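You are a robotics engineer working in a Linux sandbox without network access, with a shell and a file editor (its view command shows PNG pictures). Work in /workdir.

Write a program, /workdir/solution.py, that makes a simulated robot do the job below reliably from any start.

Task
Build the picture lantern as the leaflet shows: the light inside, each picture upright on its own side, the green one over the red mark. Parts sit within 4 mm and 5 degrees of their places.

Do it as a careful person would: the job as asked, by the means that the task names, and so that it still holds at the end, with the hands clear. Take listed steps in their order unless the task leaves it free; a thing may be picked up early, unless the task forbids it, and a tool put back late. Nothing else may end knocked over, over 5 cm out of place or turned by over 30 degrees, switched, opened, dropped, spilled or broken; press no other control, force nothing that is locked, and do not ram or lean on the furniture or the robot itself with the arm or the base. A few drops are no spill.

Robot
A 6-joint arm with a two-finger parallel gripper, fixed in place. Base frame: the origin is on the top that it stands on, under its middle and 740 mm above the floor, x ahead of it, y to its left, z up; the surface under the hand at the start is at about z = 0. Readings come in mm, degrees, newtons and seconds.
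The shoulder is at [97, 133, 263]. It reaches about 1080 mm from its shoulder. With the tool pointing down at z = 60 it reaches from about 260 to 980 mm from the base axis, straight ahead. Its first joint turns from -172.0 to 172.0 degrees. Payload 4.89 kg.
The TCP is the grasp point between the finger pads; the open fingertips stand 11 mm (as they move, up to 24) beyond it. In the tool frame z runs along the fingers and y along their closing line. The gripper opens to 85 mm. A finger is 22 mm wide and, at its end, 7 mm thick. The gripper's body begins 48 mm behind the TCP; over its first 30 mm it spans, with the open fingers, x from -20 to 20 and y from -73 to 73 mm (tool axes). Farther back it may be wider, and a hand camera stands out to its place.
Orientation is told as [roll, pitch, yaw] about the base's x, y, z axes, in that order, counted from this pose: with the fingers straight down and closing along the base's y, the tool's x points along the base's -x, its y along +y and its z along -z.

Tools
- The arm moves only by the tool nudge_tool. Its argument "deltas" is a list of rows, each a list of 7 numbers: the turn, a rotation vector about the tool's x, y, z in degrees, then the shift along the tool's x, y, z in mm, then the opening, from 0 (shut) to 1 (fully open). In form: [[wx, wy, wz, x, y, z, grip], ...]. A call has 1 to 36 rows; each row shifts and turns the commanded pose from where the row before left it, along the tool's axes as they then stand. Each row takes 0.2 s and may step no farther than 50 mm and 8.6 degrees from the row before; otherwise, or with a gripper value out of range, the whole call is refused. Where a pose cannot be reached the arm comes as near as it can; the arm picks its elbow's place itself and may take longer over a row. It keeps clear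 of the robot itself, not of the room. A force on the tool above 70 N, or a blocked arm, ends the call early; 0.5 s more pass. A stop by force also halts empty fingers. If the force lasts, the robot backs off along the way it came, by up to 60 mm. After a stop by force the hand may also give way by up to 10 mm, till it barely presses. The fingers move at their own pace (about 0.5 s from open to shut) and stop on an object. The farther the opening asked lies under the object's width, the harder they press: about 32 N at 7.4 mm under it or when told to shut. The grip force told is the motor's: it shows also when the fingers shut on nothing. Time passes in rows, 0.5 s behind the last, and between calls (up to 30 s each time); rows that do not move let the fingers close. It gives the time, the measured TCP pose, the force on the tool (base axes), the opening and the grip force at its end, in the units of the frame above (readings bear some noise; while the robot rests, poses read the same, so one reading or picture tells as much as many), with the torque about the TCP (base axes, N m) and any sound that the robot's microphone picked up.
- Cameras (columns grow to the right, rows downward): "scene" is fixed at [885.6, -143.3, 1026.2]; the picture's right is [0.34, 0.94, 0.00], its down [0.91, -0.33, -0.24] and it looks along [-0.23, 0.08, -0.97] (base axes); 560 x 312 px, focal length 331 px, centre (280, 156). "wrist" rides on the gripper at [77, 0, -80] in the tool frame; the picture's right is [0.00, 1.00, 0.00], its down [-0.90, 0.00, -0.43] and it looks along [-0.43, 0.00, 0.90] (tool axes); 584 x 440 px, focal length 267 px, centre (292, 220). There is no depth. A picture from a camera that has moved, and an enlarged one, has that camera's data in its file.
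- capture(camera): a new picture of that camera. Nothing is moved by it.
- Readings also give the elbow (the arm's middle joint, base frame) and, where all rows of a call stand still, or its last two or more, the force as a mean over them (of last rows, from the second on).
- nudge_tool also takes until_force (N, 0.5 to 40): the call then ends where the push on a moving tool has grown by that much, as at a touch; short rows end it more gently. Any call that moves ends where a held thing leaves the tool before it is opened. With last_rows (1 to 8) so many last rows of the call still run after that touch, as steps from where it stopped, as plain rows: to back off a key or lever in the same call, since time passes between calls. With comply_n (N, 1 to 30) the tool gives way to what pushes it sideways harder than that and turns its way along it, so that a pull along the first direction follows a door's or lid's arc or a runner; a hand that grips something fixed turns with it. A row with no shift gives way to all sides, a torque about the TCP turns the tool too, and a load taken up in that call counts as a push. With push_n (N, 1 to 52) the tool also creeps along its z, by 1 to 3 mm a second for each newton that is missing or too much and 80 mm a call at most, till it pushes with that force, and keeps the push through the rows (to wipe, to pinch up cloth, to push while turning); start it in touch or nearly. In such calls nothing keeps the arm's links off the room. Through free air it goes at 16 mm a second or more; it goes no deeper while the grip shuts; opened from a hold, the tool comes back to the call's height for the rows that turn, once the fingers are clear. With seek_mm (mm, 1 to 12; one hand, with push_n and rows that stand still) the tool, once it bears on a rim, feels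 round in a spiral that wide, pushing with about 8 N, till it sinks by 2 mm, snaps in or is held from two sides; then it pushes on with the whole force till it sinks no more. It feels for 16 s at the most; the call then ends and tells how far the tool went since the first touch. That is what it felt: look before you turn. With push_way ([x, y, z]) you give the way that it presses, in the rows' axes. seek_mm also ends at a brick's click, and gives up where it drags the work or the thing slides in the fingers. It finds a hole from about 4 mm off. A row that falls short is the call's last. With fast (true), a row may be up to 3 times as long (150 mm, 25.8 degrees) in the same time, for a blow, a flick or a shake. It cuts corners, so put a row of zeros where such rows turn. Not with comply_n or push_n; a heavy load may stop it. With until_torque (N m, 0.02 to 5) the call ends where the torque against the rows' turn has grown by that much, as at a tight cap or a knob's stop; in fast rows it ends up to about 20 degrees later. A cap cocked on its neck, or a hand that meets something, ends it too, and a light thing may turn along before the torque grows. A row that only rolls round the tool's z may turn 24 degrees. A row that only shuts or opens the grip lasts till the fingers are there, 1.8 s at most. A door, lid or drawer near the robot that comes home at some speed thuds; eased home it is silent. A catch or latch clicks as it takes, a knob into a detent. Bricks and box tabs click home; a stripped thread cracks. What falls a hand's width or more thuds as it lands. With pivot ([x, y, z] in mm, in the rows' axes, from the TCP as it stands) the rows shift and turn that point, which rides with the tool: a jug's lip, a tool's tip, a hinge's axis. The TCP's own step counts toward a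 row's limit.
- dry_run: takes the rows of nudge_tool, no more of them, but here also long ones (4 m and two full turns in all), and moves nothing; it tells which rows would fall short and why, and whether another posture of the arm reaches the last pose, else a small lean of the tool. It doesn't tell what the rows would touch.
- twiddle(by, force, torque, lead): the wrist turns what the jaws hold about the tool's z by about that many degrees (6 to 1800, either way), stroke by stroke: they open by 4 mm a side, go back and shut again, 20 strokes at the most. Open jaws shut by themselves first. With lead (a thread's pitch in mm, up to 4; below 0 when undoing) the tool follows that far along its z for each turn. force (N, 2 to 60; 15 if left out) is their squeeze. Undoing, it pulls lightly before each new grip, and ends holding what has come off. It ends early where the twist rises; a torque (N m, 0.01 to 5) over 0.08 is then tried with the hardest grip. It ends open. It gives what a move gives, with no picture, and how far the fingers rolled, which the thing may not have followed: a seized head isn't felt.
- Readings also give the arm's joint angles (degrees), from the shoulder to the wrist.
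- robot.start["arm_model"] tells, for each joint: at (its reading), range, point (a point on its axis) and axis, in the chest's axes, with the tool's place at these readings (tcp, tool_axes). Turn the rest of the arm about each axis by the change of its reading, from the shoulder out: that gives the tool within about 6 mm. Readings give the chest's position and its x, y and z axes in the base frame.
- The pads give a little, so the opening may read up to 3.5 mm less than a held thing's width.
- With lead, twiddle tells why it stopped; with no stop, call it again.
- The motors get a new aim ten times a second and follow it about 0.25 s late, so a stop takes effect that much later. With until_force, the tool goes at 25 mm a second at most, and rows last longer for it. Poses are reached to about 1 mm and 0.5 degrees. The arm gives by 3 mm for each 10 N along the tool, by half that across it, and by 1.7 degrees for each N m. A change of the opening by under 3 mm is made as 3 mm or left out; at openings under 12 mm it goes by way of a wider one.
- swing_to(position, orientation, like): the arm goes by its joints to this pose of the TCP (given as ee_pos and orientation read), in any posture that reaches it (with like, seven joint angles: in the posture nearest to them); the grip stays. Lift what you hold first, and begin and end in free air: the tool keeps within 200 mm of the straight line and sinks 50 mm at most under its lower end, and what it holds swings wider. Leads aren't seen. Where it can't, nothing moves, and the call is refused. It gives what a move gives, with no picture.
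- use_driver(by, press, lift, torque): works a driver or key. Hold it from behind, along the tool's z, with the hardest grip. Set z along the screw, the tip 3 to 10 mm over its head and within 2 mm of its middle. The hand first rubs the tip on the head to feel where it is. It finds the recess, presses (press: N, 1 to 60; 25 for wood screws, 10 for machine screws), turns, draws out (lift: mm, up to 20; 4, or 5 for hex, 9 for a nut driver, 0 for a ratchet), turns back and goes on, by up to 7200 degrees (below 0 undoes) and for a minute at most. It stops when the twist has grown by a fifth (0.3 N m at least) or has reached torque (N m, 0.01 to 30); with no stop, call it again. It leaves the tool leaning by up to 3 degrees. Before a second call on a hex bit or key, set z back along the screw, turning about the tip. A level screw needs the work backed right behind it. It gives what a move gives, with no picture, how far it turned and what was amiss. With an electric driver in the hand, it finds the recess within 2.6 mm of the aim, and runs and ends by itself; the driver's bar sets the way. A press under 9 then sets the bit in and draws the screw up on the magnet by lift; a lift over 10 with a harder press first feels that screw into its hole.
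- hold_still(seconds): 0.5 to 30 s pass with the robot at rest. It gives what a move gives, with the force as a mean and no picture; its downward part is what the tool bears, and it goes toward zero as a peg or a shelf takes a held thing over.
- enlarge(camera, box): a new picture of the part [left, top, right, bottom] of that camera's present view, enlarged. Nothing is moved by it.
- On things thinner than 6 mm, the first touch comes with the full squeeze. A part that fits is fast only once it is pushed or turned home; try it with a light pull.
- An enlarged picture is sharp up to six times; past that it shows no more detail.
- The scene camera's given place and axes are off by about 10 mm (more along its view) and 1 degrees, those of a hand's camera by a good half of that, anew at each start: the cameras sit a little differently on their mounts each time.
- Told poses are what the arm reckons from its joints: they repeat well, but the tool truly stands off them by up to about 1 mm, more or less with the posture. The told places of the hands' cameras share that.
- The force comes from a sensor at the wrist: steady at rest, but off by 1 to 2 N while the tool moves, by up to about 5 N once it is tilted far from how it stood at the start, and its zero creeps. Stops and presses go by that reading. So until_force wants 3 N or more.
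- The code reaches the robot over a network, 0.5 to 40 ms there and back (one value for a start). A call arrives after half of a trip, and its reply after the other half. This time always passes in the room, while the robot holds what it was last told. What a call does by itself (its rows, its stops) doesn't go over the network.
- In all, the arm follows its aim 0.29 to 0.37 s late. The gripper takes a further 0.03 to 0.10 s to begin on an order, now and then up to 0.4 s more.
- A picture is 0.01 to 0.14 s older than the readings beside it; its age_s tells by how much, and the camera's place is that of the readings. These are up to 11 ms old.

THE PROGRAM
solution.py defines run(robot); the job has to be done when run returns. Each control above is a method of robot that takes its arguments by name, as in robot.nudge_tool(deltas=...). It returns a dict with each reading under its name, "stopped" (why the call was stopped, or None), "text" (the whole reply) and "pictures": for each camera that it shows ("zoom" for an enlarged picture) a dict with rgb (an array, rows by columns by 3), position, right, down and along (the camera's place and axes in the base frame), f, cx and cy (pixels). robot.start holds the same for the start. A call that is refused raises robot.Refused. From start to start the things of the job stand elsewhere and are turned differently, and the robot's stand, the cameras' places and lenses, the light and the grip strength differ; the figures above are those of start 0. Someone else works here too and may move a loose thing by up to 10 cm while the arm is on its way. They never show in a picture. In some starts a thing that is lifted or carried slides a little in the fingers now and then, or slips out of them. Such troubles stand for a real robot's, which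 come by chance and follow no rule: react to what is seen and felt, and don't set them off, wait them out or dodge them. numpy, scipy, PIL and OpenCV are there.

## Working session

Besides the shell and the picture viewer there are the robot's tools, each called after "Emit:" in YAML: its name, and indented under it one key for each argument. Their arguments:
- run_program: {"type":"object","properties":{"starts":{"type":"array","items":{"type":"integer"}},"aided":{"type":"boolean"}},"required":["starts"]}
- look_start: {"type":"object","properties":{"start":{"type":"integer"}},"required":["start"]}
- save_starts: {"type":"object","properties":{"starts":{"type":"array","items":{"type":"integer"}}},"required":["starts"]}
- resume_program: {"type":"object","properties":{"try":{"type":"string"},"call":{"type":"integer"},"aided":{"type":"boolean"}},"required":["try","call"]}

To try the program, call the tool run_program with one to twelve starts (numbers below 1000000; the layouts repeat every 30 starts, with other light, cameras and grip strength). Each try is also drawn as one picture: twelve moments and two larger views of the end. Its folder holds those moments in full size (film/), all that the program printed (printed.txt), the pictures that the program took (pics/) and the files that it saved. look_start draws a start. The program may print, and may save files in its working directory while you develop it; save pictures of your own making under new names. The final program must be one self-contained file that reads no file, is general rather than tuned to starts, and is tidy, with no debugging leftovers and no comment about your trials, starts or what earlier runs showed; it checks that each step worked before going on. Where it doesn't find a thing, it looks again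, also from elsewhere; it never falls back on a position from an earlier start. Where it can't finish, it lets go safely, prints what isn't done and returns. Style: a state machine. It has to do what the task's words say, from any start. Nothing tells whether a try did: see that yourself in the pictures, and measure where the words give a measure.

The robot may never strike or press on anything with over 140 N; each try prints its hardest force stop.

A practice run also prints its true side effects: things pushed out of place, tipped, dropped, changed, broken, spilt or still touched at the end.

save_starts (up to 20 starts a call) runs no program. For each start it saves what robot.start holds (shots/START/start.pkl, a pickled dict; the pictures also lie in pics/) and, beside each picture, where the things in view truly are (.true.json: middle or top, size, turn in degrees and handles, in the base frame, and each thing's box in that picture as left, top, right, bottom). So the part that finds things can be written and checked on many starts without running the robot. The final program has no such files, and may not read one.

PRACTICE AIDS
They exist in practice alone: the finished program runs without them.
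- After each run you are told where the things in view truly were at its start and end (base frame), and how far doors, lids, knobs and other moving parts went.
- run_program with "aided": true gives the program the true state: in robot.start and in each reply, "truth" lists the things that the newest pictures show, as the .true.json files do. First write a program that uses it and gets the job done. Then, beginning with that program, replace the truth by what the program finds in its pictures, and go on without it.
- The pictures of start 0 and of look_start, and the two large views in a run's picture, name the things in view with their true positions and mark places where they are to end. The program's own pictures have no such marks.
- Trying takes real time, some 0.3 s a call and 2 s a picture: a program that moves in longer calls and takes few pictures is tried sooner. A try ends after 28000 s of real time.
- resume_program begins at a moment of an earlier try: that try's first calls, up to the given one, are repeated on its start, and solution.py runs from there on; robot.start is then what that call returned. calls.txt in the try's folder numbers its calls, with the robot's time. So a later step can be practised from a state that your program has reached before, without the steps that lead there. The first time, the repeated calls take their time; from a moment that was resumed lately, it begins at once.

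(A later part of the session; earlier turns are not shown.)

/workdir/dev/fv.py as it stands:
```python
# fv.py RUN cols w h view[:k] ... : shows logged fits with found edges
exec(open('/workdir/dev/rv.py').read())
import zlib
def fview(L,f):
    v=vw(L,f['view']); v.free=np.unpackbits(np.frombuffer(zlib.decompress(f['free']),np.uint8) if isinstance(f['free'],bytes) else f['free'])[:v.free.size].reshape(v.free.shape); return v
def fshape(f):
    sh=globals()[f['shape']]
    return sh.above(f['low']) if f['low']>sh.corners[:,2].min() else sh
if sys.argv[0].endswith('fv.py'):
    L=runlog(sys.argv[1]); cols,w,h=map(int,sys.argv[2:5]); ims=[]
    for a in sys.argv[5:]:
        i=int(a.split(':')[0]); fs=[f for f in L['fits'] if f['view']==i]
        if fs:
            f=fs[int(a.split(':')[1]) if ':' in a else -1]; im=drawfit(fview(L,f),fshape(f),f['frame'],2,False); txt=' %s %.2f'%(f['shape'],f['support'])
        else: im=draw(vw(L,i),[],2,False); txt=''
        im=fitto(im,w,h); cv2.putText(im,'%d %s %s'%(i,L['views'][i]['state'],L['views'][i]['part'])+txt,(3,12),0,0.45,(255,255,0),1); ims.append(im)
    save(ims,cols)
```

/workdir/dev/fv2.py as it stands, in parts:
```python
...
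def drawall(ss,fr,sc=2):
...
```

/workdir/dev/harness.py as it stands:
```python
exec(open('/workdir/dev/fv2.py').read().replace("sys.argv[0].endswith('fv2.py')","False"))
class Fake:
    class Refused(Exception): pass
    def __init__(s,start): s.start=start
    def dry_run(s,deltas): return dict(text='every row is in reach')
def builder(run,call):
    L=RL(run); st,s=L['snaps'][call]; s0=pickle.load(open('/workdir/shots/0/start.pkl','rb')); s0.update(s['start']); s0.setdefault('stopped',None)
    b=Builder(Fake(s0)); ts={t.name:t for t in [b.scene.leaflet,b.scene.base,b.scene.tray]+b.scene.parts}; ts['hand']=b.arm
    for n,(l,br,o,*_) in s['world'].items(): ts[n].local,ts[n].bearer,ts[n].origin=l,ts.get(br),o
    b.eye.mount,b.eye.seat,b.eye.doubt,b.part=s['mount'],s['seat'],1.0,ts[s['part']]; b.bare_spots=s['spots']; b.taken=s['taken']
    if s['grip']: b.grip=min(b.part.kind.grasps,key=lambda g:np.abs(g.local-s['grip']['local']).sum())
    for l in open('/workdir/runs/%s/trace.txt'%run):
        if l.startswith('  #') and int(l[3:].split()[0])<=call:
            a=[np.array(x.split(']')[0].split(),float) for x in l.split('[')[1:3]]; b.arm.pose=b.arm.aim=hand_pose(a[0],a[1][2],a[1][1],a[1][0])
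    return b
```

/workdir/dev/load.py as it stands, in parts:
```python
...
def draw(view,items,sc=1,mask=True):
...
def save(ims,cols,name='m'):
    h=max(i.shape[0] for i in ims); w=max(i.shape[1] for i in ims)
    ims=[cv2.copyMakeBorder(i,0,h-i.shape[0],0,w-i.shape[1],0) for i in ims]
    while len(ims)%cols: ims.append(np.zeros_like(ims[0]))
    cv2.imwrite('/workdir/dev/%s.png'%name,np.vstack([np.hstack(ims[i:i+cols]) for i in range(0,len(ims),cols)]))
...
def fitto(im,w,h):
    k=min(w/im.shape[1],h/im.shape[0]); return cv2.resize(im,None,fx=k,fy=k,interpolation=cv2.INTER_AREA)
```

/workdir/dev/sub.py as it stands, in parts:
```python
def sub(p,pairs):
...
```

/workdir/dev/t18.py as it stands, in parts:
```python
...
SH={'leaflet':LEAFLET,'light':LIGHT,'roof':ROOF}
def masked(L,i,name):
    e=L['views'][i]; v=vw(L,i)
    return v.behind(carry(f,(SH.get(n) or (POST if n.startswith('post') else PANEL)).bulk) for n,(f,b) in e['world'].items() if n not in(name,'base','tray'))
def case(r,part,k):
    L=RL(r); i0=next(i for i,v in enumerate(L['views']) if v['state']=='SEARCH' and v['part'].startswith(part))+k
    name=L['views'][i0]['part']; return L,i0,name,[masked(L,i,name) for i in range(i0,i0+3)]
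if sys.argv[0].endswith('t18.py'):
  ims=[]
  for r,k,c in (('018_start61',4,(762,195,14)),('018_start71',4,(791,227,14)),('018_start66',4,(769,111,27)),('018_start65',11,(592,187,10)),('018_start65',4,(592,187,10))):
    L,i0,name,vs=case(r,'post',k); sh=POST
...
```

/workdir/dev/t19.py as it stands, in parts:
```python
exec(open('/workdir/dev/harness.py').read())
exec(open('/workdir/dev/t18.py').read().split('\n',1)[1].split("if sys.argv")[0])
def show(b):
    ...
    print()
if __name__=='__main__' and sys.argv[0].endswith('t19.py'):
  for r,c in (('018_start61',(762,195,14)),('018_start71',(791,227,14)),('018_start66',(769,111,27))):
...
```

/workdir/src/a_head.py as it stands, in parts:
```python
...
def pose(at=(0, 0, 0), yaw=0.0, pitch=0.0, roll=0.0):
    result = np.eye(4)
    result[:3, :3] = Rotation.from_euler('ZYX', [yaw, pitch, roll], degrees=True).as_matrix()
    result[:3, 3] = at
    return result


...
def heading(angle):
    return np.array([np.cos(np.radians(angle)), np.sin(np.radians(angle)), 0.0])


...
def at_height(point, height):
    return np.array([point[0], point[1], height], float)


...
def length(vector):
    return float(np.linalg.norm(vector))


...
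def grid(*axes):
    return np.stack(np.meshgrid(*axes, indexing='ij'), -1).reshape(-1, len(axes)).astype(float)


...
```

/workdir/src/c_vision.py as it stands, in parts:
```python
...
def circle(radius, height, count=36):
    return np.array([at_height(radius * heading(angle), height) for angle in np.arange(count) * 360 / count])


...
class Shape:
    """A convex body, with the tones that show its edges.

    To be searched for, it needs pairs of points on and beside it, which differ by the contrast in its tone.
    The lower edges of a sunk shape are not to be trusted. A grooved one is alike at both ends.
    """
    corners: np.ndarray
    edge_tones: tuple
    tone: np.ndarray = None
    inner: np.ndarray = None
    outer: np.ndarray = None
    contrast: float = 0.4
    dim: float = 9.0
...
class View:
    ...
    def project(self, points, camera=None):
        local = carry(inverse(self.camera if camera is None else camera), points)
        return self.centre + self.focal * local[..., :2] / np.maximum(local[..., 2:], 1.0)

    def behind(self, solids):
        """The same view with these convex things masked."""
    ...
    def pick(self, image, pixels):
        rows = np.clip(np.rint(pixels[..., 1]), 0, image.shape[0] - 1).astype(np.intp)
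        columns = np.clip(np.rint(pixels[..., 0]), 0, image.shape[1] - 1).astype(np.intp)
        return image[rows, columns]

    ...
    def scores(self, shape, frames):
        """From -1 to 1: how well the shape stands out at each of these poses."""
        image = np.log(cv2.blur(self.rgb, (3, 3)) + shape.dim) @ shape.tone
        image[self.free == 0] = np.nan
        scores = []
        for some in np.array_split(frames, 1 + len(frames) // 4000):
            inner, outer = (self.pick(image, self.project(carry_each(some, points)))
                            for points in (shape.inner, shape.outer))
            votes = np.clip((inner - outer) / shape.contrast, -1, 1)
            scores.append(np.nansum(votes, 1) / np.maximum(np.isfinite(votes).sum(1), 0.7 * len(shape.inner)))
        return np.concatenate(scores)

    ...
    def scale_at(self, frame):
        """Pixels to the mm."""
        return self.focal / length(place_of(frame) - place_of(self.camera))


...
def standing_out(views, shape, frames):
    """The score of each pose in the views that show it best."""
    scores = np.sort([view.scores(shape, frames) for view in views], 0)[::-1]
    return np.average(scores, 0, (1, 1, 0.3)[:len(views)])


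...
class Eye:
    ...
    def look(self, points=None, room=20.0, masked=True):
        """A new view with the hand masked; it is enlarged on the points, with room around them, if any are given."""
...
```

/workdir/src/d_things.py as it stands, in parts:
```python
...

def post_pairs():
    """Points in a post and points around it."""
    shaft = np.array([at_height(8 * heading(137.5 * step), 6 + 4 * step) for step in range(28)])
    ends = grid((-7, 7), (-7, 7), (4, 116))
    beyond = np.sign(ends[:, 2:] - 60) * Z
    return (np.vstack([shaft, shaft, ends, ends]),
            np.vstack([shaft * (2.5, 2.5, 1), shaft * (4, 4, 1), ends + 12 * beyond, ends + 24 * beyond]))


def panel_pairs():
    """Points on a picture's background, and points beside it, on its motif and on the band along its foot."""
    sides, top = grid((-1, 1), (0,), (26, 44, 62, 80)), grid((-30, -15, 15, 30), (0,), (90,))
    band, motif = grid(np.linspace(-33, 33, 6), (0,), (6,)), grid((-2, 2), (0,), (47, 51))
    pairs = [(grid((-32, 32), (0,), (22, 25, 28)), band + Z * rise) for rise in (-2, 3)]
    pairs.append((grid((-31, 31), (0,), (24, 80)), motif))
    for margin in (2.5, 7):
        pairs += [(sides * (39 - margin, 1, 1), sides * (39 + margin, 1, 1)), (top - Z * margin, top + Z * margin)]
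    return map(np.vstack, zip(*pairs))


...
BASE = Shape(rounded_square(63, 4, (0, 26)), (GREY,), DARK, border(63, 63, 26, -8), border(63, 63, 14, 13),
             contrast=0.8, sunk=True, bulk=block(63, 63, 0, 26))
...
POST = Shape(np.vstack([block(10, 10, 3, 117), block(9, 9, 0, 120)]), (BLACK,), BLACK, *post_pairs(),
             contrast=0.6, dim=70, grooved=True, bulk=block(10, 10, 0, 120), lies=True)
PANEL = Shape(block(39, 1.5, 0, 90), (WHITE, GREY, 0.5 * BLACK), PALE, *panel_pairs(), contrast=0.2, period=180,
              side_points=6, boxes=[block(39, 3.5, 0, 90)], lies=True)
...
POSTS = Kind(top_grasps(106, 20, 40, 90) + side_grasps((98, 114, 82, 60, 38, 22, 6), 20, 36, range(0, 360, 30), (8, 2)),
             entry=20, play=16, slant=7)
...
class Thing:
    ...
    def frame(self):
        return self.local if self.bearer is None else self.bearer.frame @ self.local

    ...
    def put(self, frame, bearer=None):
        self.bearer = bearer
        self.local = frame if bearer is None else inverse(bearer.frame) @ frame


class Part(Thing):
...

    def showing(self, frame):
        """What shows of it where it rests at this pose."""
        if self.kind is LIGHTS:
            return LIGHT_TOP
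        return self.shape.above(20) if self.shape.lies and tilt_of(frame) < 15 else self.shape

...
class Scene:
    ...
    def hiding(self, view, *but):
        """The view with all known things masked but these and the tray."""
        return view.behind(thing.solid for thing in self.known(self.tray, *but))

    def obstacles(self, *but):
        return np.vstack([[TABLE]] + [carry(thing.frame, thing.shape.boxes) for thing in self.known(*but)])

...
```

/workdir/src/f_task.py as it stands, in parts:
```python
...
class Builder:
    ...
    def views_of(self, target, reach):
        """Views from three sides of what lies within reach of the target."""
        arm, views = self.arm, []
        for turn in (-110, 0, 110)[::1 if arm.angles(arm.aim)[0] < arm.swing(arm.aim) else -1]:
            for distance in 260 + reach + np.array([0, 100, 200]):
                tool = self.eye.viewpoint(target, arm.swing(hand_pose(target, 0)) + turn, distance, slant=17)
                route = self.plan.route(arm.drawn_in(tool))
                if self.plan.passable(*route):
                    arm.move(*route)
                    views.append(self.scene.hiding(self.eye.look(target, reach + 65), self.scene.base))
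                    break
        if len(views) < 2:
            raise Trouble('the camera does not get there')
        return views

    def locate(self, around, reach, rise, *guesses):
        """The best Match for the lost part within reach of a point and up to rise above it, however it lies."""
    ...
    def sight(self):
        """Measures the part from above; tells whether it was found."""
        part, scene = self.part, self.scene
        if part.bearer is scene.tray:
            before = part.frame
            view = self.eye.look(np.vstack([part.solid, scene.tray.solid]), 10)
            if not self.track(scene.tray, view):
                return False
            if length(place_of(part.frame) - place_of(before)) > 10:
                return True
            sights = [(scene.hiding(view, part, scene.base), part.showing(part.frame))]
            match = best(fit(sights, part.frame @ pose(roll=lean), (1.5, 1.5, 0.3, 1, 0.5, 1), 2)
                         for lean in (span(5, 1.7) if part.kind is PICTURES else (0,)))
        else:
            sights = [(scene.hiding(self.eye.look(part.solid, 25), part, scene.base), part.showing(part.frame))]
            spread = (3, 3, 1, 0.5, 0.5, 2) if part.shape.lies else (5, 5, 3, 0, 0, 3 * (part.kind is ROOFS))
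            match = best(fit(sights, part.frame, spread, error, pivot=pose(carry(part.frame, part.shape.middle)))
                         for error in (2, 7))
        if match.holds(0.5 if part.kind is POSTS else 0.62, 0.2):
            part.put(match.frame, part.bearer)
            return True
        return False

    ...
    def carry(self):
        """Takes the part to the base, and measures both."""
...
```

```bash
cd /workdir && cat dev/sub.py && cat > /tmp/e1.py <<'EOF'
exec(open('dev/sub.py').read())
sub('src/c_vision.py',[("""            votes = np.clip((inner - outer) / shape.contrast, -1, 1)
""","""            outer = np.fmax.reduce(outer.reshape(len(some), -1, len(shape.inner)), 1)
            votes = np.clip((inner - outer) / shape.contrast, -1, 1)
"""),
("""    To be searched for, it needs pairs of points on and beside it, which differ by the contrast in its tone.
""","""    To be searched for, it needs inner points and, for each, as many outer ones from which it stands out in its tone.
""")])
sub('src/d_things.py',[(('def post_pairs','def panel_pairs'),'''def post_pairs():
    """Points in a post, each with one on either side of it or with two beyond its end."""
    shaft = np.array([at_height(7 * heading(137.5 * step), 6 + 4 * step) for step in range(28)])
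    ends = grid((-7, 7), (-7, 7), (4, 116))
    beyond = np.sign(ends[:, 2:] - 60) * Z
    outer = [[shaft * (3 * side, 3 * side, 1), shaft * (4.5 * side, 4.5 * side, 1), ends + far * beyond]
             for side, far in ((1, 12), (-1, 20))]
    return np.vstack([shaft, shaft * (-1, -1, 1), ends]), np.vstack(outer[0] + outer[1])


'''),
('''    def obstacles(self, *but):''','''    def around(self, view, part):
        """The view with all masked that may hide the part; a post doesn't stand out from the base."""
        return self.hiding(view, part, None if part.kind is POSTS else self.base)

    def obstacles(self, *but):''')])
sub('src/f_task.py',[("self.scene.hiding(self.eye.look(target, reach + 65), self.scene.base)","self.scene.around(self.eye.look(target, reach + 65), self.part)"),
("scene.hiding(self.eye.look(part.solid, 25), part, scene.base)","scene.around(self.eye.look(part.solid, 25), part)"),
("sights = [(scene.hiding(view, part, scene.base), part.showing(part.frame))]","sights = [(scene.around(view, part), part.showing(part.frame))]")])
sub('dev/t18.py',[("""    return v.behind(carry(f,(SH.get(n) or (POST if n.startswith('post') else PANEL)).bulk) for n,(f,b) in e['world'].items() if n not in(name,'base','tray'))""",
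"""    return v.behind(carry(f,(SH.get(n) or (POST if n.startswith('post') else PANEL)).bulk) for n,(f,b) in e['world'].items() if n not in(name,'tray') and (n!='base' or name.startswith('post')))"""),("SH={","SH={'base':BASE,")])
EOF
python3 /tmp/e1.py; sed -n '/^def post_pairs/,/^def tray_boxes/p' src/d_things.py | head -30
cat > dev/t22.py <<'EOF'
exec(open('/workdir/dev/harness.py').read())
exec(open('/workdir/dev/t18.py').read().split('\n',1)[1].split("if sys.argv")[0])
exec('def show'+open('/workdir/dev/t19.py').read().split('def show')[1].split("if __name__")[0])
ims=[]
for r,c in (('019_start73',(662,51,33)),('019_start76',(732,168,14)),('019_start79',(630,195,18)),('019_start80',(633,50,16)),('018_start61',(762,195,14)),('018_start71',(791,227,14)),('018_start66',(769,111,27))):
    L,i0,name,vs=case(r,'post',1)
    call=[k for k,v in L['snaps'].items() if v[0]=='SEARCH' and v[1]['part'].startswith('post') and v[1]['spots']][0]
    b=builder(r,call); b.part.put(None); b.views_of=lambda *a: vs
    t=time.time(); m=b.locate(at_height(c,0)+(60,-50,0),250,30)
    print(r,carry(m.frame,POST.middle)-c,'sup %.2f mer %.2f score %.2f'%(m.support,m.merit,standing_out(vs,POST,m.frame[None])[0]),'%.0fs'%(time.time()-t))
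    b.part.put(m.frame)
    try: show(b)
    except Trouble as e: print(e)
    for v in vs: ims.append(fitto(drawall([(v,POST)],m.frame,2),320,240))
save(ims,6)
EOF
python3 dev/t22.py
```

```text
def sub(p,pairs):
    s=open(p).read()
    for a,b in pairs:
        if isinstance(a,tuple):
            i=s.index(a[0]); j=s.index(a[1],i) if a[1] else len(s); s=s[:i]+b+s[j:]
        else:
            assert s.count(a)==1,(p,a,s.count(a)); s=s.replace(a,b)
    open(p,'w').write(s)
def post_pairs():
    """Points in a post, each with one on either side of it or with two beyond its end."""
    shaft = np.array([at_height(7 * heading(137.5 * step), 6 + 4 * step) for step in range(28)])
    ends = grid((-7, 7), (-7, 7), (4, 116))
    beyond = np.sign(ends[:, 2:] - 60) * Z
    outer = [[shaft * (3 * side, 3 * side, 1), shaft * (4.5 * side, 4.5 * side, 1), ends + far * beyond]
             for side, far in ((1, 12), (-1, 20))]
    return np.vstack([shaft, shaft * (-1, -1, 1), ends]), np.vstack(outer[0] + outer[1])


def panel_pairs():
    """Points on a picture's background, and points beside it, on its motif and on the band along its foot."""
    sides, top = grid((-1, 1), (0,), (26, 44, 62, 80)), grid((-30, -15, 15, 30), (0,), (90,))
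    band, motif = grid(np.linspace(-33, 33, 6), (0,), (6,)), grid((-2, 2), (0,), (47, 51))
    pairs = [(grid((-32, 32), (0,), (22, 25, 28)), band + Z * rise) for rise in (-2, 3)]
    pairs.append((grid((-31, 31), (0,), (24, 80)), motif))
    for margin in (2.5, 7):
        pairs += [(sides * (39 - margin, 1, 1), sides * (39 + margin, 1, 1)), (top - Z * margin, top + Z * margin)]
    return map(np.vstack, zip(*pairs))


def tray_boxes():
019_start73 [-87.56  -2.42 -20.2 ] sup 0.61 mer 0.96 score 0.49 8s
   picks 0 grounded 0 2.2s NONE
019_start76 [-2.68  1.53 10.45] sup 0.63 mer 0.87 score 0.37 7s
   picks 107 grounded 107 2.1s grip [15.95  9.21 72.08] in part 60 grounded True angles [-144.52   31.06  -27.21] room 6.1 stops [0] 
019_start79 [-151.02  -72.82    5.17] sup 0.29 mer 0.61 score 0.41 7s
   picks 59 grounded 59 2.0s grip [  0.    16.86 131.08] in part 45 grounded True angles [29.06 34.   -5.53] room 6.8 stops [0, 0, 0, 0] 
019_start80 [ -44.81 -133.75    4.4 ] sup 0.00 mer 0.99 score 0.00 7s
   picks 0 grounded 0 2.0s NONETraceback (most recent call last):
  File "/workdir/dev/t22.py", line 7, in <module>
    call=[k for k,v in L['snaps'].items() if v[0]=='SEARCH' and v[1]['part'].startswith('post') and v[1]['spots']][0]
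         ~~~~~~~~~~~~~~~~~~~~~~~~~~~~~~~~~~~~~~~~~~~~~~~~~~~~~~~~~~~~~~~~~~~~~~~~~~~~~~~~~~~~~~~~~~~~~~~~~~~~~~~~~^^^
IndexError: list index out of range
```

```bash
cd /workdir && cat > dev/t23.py <<'EOF'
exec(open('/workdir/dev/harness.py').read())
exec(open('/workdir/dev/t18.py').read().split('\n',1)[1].split("if sys.argv")[0])
ims=[]
for r,c in (('019_start73',(662,51,33)),('019_start76',(732,168,14)),('019_start79',(630,195,18)),('019_start80',(633,50,16))):
    L,i0,name,vs=case(r,'post',1)
    t=[t for t in L['views'][i0+1]['truth'] if length(np.array(t['centre'])-c)<30][0]
    cands=[pose(t['centre'],t['yaw']+d)@pose(roll=s*t['tilt'])@pose(-POST.middle) for d in (0,90) for s in (1,-1)]
    sc=standing_out(vs,POST,np.array(cands)); f=cands[sc.argmax()]; print(r,sc,[v.scores(POST,f[None]) for v in vs])
    for v in vs:
        image=np.log(cv2.blur(v.rgb,(3,3))+POST.dim)@POST.tone
        pi,po=v.project(carry(f,POST.inner)),v.project(carry(f,POST.outer))
        print('   inner',np.percentile(v.pick(image,pi),(10,50,90)),'outer',np.percentile(v.pick(image,po),(10,50,90)),'scale',v.scale_at(f))
        im=draw(v,[],4)
        for p in pi: cv2.circle(im,tuple(int(x) for x in (p+.5)*4),2,(0,255,0),-1)
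        for p in po: cv2.circle(im,tuple(int(x) for x in (p+.5)*4),2,(0,0,255),-1)
        cx,cy=np.int32(pi.mean(0)*4); ims.append(im[max(0,cy-220):cy+220,max(0,cx-220):cx+220])
save(ims,4)
EOF
python3 dev/t23.py
```

```text
019_start73 [0.05 0.11 0.06 0.11] [array([0.06]), array([0.1]), array([0.13])]
   inner [-4.96 -4.89 -4.7 ] outer [-5.45 -4.87 -4.53] scale 0.7952795755239287
   inner [-4.98 -4.83 -4.58] outer [-5.56 -4.99 -4.55] scale 0.7713749942839315
   inner [-5.08 -4.96 -4.86] outer [-5.49 -5.04 -4.68] scale 0.7653009024838094
019_start76 [ 0.33  0.33 -0.19 -0.14] [array([0.32]), array([0.36]), array([0.31])]
   inner [-4.87 -4.79 -4.53] outer [-5.35 -5.06 -4.64] scale 0.8255140238854988
   inner [-4.91 -4.75 -4.57] outer [-5.34 -5.   -4.63] scale 0.7483189055377548
   inner [-4.84 -4.8  -4.58] outer [-5.27 -5.06 -4.64] scale 0.7366396747895902
019_start79 [ 0.29  0.27 -0.14 -0.11] [array([0.26]), array([0.32]), array([0.26])]
   inner [-5.03 -5.   -4.7 ] outer [-5.58 -5.22 -4.88] scale 0.8489375157748562
   inner [-4.95 -4.83 -4.6 ] outer [-5.46 -5.07 -4.83] scale 0.680246260540866
   inner [-5.16 -5.02 -4.84] outer [-5.58 -5.24 -4.97] scale 0.6731552916279323
019_start80 [ 0.16  0.19 -0.18 -0.17] [array([0.14]), array([-0.02]), array([0.31])]
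   inner [-4.92 -4.88 -4.59] outer [-5.44 -5.01 -4.66] scale 0.7846850182032251
   inner [-4.96 -4.89 -4.59] outer [-5.47 -4.98 -4.57] scale 0.7884885359912647
   inner [-4.88 -4.83 -4.49] outer [-5.4  -5.1  -4.71] scale 0.7875897176027218
```

View /workdir/dev/m.png

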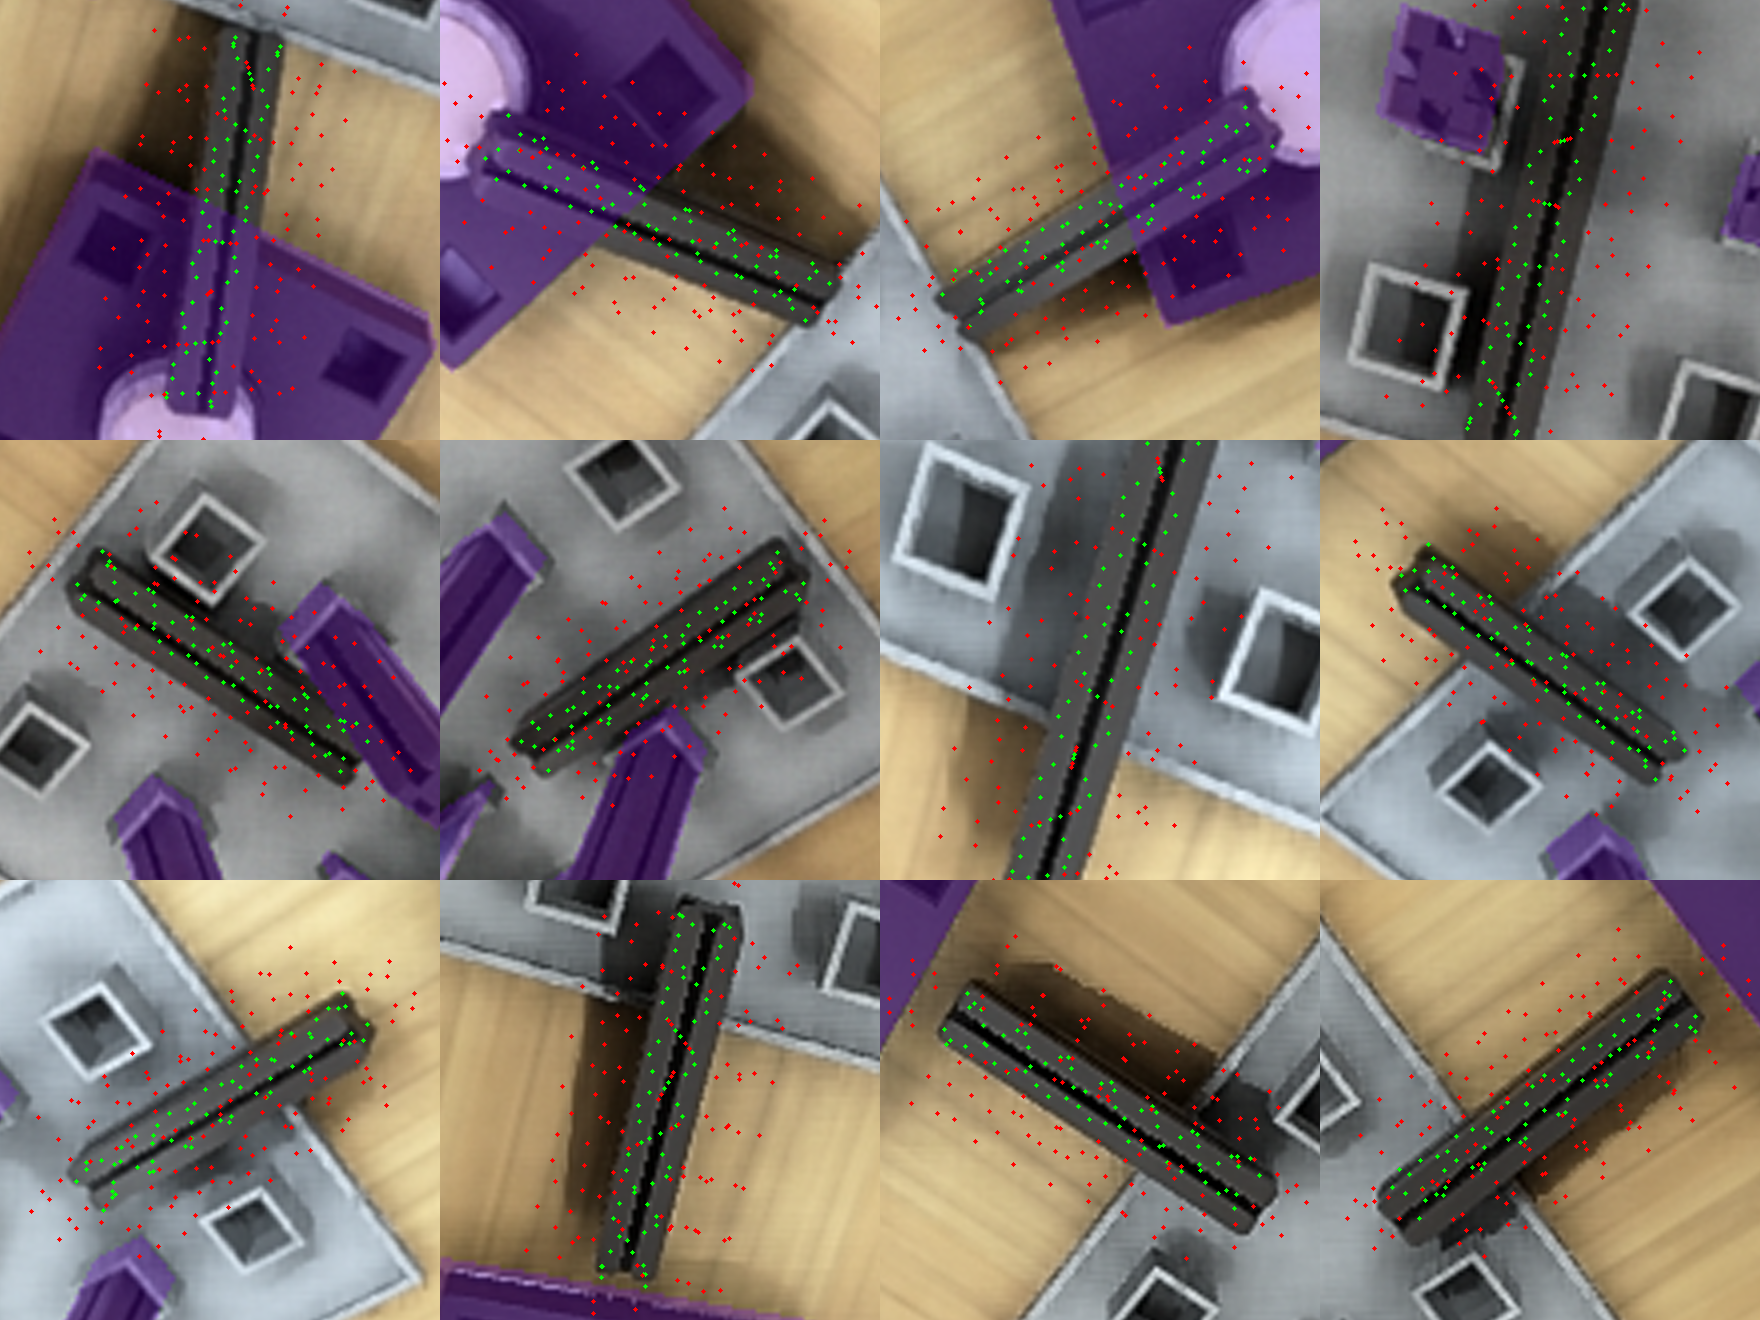

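```bash
cd /workdir && cat > /tmp/e1.py <<'EOF'
exec(open('dev/sub.py').read())
sub('src/d_things.py',[(('def post_pairs','def panel_pairs'),'''def post_pairs():
    """Points in a post with points around it, and points in its grooves with points on either side of these."""
    shaft = np.array([at_height(8 * heading(137.5 * step), 6 + 4 * step) for step in range(28)])
    ends = grid((-7, 7), (-7, 7), (4, 116))
    beyond = np.sign(ends[:, 2:] - 60) * Z

    def faces(depth, aside):
        return [carry(pose(yaw=yaw), grid((depth,), (aside,), np.arange(8, 120, 8))) for yaw in (0, 90, 180, 270)]

    around = [shaft * (2.5, 2.5, 1), shaft * (4, 4, 1), ends + 12 * beyond, ends + 24 * beyond]
    return np.vstack([shaft, shaft, ends, ends, *faces(9.5, 0)]), np.vstack(around + faces(10, 5.5) + around + faces(10, -5.5))


''')])
EOF
python3 /tmp/e1.py; sed -i "s/ and v\[1\]\['part'\].startswith('post') and v\[1\]\['spots'\]\]\[0\]/ and v[1]['part'].startswith('post') and v[1]['spots']][0]/; s/if v\[0\]=='SEARCH' and v\[1\]\['part'\]/if v[1]['part']/" dev/t22.py; python3 dev/t23.py | grep start; python3 dev/t22.py
```

```text
019_start73 [0.11 0.21 0.02 0.06] [array([0.22]), array([0.22]), array([0.16])]
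019_start76 [ 0.28  0.26 -0.05 -0.06] [array([0.34]), array([0.24]), array([0.22])]
019_start79 [ 0.28  0.29 -0.03  0.01] [array([0.38]), array([0.22]), array([0.21])]
019_start80 [ 0.28  0.26 -0.04 -0.04] [array([0.31]), array([0.2]), array([0.27])]Traceback (most recent call last):
  File "/workdir/dev/t22.py", line 9, in <module>
    t=time.time(); m=b.locate(at_height(c,0)+(60,-50,0),250,30)
                     ~~~~~~~~^^^^^^^^^^^^^^^^^^^^^^^^^^^^^^^^^^
  File "/workdir/src/f_task.py", line 310, in locate
    match = best(map(refined, guesses))
  File "/workdir/src/c_vision.py", line 285, in best
    return max(matches, key=lambda match: match.merit)
  File "/workdir/src/f_task.py", line 305, in refined
    match = fit([(view, part.showing(guess)) for view in views], guess, spread, 5, pivot=guess @ middle)
                        ~~~~~~~~~~~~^^^^^^^
  File "/workdir/src/d_things.py", line 200, in showing
    return self.shape.above(20) if self.shape.lies and tilt_of(frame) < 15 else self.shape
                                                       ~~~~~~~^^^^^^^
  File "/workdir/src/a_head.py", line 90, in tilt_of
    return np.degrees(np.arccos(np.clip(frame[2, 2], -1, 1)))
                                        ~~~~~^^^^^^
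TypeError: 'NoneType' object is not subscriptable
```

```bash
cd /workdir && python3 - <<'EOF'
s=open('dev/t22.py').read()
s=s.replace("if v[1]['part'].startswith('post') and v[1]['spots']][0]","if v[1]['part']==name and v[1]['spots'] and v[1]['world'][name][2] is not None][0]")
open('dev/t22.py','w').write(s)
EOF
python3 dev/t22.py
```

```text
019_start73 [ 1.53  8.49 18.92] sup 0.00 mer 0.78 score 0.25 16s
   picks 303 grounded 303 3.4s grip [16.86 -0.   42.92] in part 135 grounded True angles [ 70.54  -8.4  -20.85] room 19.8 stops [0, 0, 0] 
019_start76 [-3.02  1.02  8.2 ] sup 0.00 mer 0.76 score 0.24 16s
   picks 49 grounded 49 2.5s grip [ 0.   18.42 47.92] in part 120 grounded True angles [ 33.23 -23.3   30.46] room 4.0 stops [0, 0, 0] 
019_start79 [ 0.1  -1.37  3.6 ] sup 0.75 mer 1.03 score 0.34 16s
   picks 136 grounded 136 2.5s grip [ 0.   18.42 25.92] in part 120 grounded True angles [ 44.91 -24.8   -1.18] room 9.4 stops [0, 0, 0] 
019_start80 [1.13 1.44 0.15] sup 0.66 mer 0.84 score 0.27 15s
   picks 114 grounded 114 2.2s grip [ 0.   18.42 94.08] in part 60 grounded True angles [-132.53   36.47   -1.51] room 7.0 stops [0] 
018_start61 [ 0.06 -1.72  5.8 ] sup 0.79 mer 0.94 score 0.27 16s
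   picks 16 grounded 16 2.4s grip [ 0.   18.42 25.92] in part 120 grounded True angles [ 91.07 -29.3   -1.63] room 5.6 stops [0, 0] 
018_start71 [-1.14 -0.68 -2.1 ] sup 0.79 mer 1.00 score 0.34 15s
   picks 66 grounded 66 2.2s grip [ 0.   16.86  4.92] in part 135 grounded True angles [132.35 -45.21  -0.05] room 3.7 stops [0, 0, 0, 0] 
018_start66 [ 1.62  0.41 -3.42] sup 0.76 mer 0.89 score 0.38 15s
   picks 29 grounded 29 1.4s grip [ 14.6    8.43 -11.08] in part 135 grounded True angles [ -9.5  -39.17  -3.32] room 4.9 stops [0, 0, 0] 
```

```bash
cd /workdir && sed -i 's/contrast=0.6, dim=70, grooved=True/contrast=0.4, dim=70, grooved=True/' src/d_things.py && python3 dev/t21.py; python3 dev/t22.py
```

```text
018_start61 [ 0.8  -1.3   0.65] roll 1 sup 0.72 mer 0.90 9s
018_start61 [ 0.82 -1.32  0.65] roll 1 sup 0.71 mer 0.90 9s
018_start71 [-1.33 -1.35  0.36] roll -0 sup 0.71 mer 0.97 9s
018_start71 [-1.33 -1.35  0.36] roll -0 sup 0.71 mer 0.97 10s
018_start66 [ 1.52  0.03 -0.68] roll 60 sup 0.72 mer 1.04 9s
018_start66 [ 1.47  0.06 -0.93] roll 62 sup 0.73 mer 0.99 10s
018_start65 [-0.22 -1.24  0.56] roll -0 sup 0.93 mer 1.29 9s
018_start65 [-0.22 -1.24  0.56] roll -0 sup 0.93 mer 1.29 9s
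018_start61 [ 0.56 -1.94  4.78] roll 5 sup 0.81 mer 1.07 14s
018_start66 [ 1.93  0.39 -3.64] roll 57 sup 0.79 mer 0.95 14s
019_start73 [-1.8   4.07 22.53] sup 0.71 mer 0.79 score 0.25 14s
   picks 322 grounded 320 2.9s grip [  0.   0. 106.] in part 0 grounded False angles [-86.96  48.99  32.47] room 7.7 stops [0, 0, 0, 0] 
019_start76 [ 0.98 -0.01  0.58] sup 0.66 mer 1.01 score 0.42 15s
   picks 4 grounded 4 2.1s grip [  0.    16.86 131.08] in part 45 grounded True angles [-131.56   43.68    0.01] room 2.0 stops [0, 0, 0] 
019_start79 [ 0.02 -1.43  3.75] sup 0.75 mer 1.12 score 0.43 14s
   picks 139 grounded 139 2.3s grip [ 0.   18.42 25.92] in part 120 grounded True angles [ 44.94 -24.89  -1.24] room 9.3 stops [0, 0, 0] 
019_start80 [1.14 1.44 0.45] sup 0.65 mer 0.88 score 0.34 15s
   picks 122 grounded 122 2.2s grip [-18.42   0.    94.08] in part 60 grounded True angles [-132.49   35.95   -1.23] room 8.9 stops [0] 
018_start61 [ 0.56 -1.93  4.77] sup 0.81 mer 1.07 score 0.42 15s
   picks 22 grounded 22 2.4s grip [ 0.   16.86 99.08] in part 45 grounded True angles [ 94.85 -43.16  -7.49] room 5.3 stops [0, 0, 0] 
018_start71 [-1.14 -0.68 -2.1 ] sup 0.79 mer 1.10 score 0.44 14s
   picks 66 grounded 66 2.2s grip [ 0.   16.86  4.92] in part 135 grounded True angles [132.33 -45.16  -0.04] room 3.8 stops [0, 0, 0, 0] 
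018_start66 [ 1.54  0.44 -3.45] sup 0.75 mer 0.96 score 0.45 15s
   picks 30 grounded 30 1.3s grip [ 14.6    8.43 -11.08] in part 135 grounded True angles [ -9.39 -39.3   -3.49] room 5.2 stops [0, 0, 0] 
```

```bash
cd /workdir && grep -v '^  #' runs/019_start78/trace.txt | head -40 | cut -c1-200; python3 dev/fv2.py 3 584 440 019_start78:3 019_start78:4 019_start78:5 019_start78:6 019_start78:7 019_start78:8
```

```text
FIND_LEAFLET  call 0
    fit v1 LEAFLET seen 1.00 sup 1.00 mer 0.98 d [-3.2  6.5  5.7  0.  -0.4 -1.8] at [373.4 222.8   5.7] yaw 39.1 tilt 0.4
    fit v1 LEAFLET seen 0.68 sup 0.56 mer 0.46 d [-2.8 -3.   4.1 -0.9  0.3  0.3] at [443.8 378.7   4.1] yaw 114.8 tilt 0.9
    fit v1 LEAFLET seen 0.90 sup 0.59 mer 0.44 d [  5.4  -6.1 -12.3  -1.8  -1.6  -2.1] at [200.1 211.8 -12.3] yaw -42.8 tilt 2.4
    fit v2 LEAFLET seen 0.69 sup 1.00 mer 0.93 d [ 0.6  2.9 17.1  0.9  0.  -0.7] at [347.  230.5  17.1] yaw 38.4 tilt 0.9
    fit v2 LEAFLET seen 0.62 sup 0.54 mer 0.49 d [ 4.9  6.4  1.4  0.2 -0.2  0. ] at [263.1 240.8   1.4] yaw 39.1 tilt 0.3
MOVE_LEAFLET  call 4
    fit v3 LEAFLET seen 0.71 sup 1.00 mer 0.95 d [ 7.   1.1 16.9  0.7  0.1 -1. ] at [407.3 324.3  16.9] yaw 37.5 tilt 0.7
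    fit v3 LEAFLET seen 0.76 sup 0.55 mer 0.48 d [ 1.3 -3.1 10.5 -0.6 -0.3  0.4] at [345.3 277.3  10.5] yaw 37.5 tilt 0.6
    fit v3 LEAFLET seen 0.66 sup 0.53 mer 0.46 d [-1.3  5.9 -6.8  0.4 -0.6 -1.9] at [312.8 332.8  -6.8] yaw 36.6 tilt 0.8
MOVE_LEAFLET  call 12
FIND_BASE  call 12
    fit v4 BASE seen 1.00 sup 0.90 mer 0.71 d [-0.2 -9.6  0.   0.   0.  -3.9] at [562.    1.8   0. ] yaw 50.6 tilt 0.0
    fit v4 BASE seen 1.00 sup 0.47 mer 0.40 d [ 6.9 -1.   0.   0.   0.   0. ] at [359.1 -87.4   0. ] yaw 54.6 tilt 0.0
CALIBRATE  call 15
    fit v5 BASE seen 1.00 sup 0.79 mer 0.71 d [ 3.6 -2.9 13.1 -0.5 -0.1  0.8] at [554.5   8.7  13.1] yaw 50.7 tilt 0.5
    fit v5 BASE seen 1.00 sup 0.29 mer 0.28 d [ 0.6  6.6  4.4 -0.  -0.  -0.2] at [559.8  -1.    4.4] yaw 50.5 tilt 0.0
    fit v6 BASE seen 1.00 sup 0.93 mer 0.86 d [ 4.  -3.6 14.1 -0.3  0.3  1.6] at [555.4  -0.6  14.1] yaw 50.6 tilt 0.4
    fit v6 BASE seen 0.67 sup 0.43 mer 0.39 d [ 6.5 -0.9 -0.4 -0.   0.   0. ] at [536.9 -16.3  -0.4] yaw 50.6 tilt 0.0
    fit v7 BASE seen 1.00 sup 0.92 mer 0.86 d [-6.6 -1.7 14.  -0.4 -0.   0. ] at [554.1   8.1  14. ] yaw 50.7 tilt 0.4
    fit v7 BASE seen 0.67 sup 0.66 mer 0.60 d [-4.2 -8.1 13.5 -0.5 -0.2  0. ] at [535.6  23.5  13.5] yaw 50.7 tilt 0.5
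    fit v8 BASE seen 1.00 sup 0.56 mer 0.55 d [ 2.1  1.3 -0.5  0.1 -0.2 -1. ] at [544.8  15.5  -0.5] yaw 50.6 tilt 0.2
    fit v8 BASE seen 0.69 sup 0.37 mer 0.35 d [-2.2  1.7 -0.5 -0.  -0.   2. ] at [561.8  36.2  -0.5] yaw 50.7 tilt 0.0
  mount [0. 0. 0. 0. 0. 0.]
FIND_BASE  call 23
    fit v9 BASE seen 1.00 sup 0.90 mer 0.71 d [-0.5 -9.5  0.   0.   0.  -4.1] at [561.8   1.6   0. ] yaw 50.5 tilt 0.0
    fit v9 BASE seen 1.00 sup 0.47 mer 0.38 d [ 6.6 -1.1  0.   0.   0.   0. ] at [359.1 -87.7   0. ] yaw 54.6 tilt 0.0
CALIBRATE  call 26
    fit v10 BASE seen 1.00 sup 0.79 mer 0.70 d [ 3.9 -1.5 13.5 -0.5 -0.1  0.2] at [554.1   8.6  13.5] yaw 50.7 tilt 0.5
    fit v10 BASE seen 1.00 sup 0.29 mer 0.28 d [ 0.8  7.   5.  -0.  -0.  -0. ] at [559.3  -0.8   5. ] yaw 50.5 tilt 0.0
    fit v11 BASE seen 1.00 sup 0.57 mer 0.55 d [-2.9  1.2 -0.2 -0.  -0.3  0. ] at [547.3  -3.2  -0.2] yaw 50.5 tilt 0.3
    fit v11 BASE seen 0.55 sup 0.17 mer 0.11 d [-15.7   3.    2.6   0.   -0.    0.8] at [528.1 -34.9   2.6] yaw 57.3 tilt 0.0
  mount [0. 0. 0. 0. 0. 0.]
FIND_BASE  call 30
    fit v12 BASE seen 1.00 sup 0.90 mer 0.70 d [-0.5 -9.6  0.   0.   0.  -3.9] at [561.9   1.6   0. ] yaw 50.7 tilt 0.0
    fit v12 BASE seen 1.00 sup 0.47 mer 0.39 d [ 6.6 -2.   0.   0.   0.   0. ] at [359.7 -88.3   0. ] yaw 54.6 tilt 0.0
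CALIBRATE  call 33
    fit v13 BASE seen 1.00 sup 0.80 mer 0.70 d [ 3.7 -2.6 13.4 -0.5 -0.1  0.8] at [554.3   8.7  13.4] yaw 50.7 tilt 0.5
    fit v13 BASE seen 1.00 sup 0.29 mer 0.28 d [ 1.3  6.5  5.9 -0.   0.  -0.2] at [560.2  -0.9   5.9] yaw 50.4 tilt 0.0
    fit v14 BASE seen 1.00 sup 0.93 mer 0.87 d [ 4.3 -2.3 14.  -0.4  0.3 -0. ] at [555.4  -0.6  14. ] yaw 50.6 tilt 0.5
```

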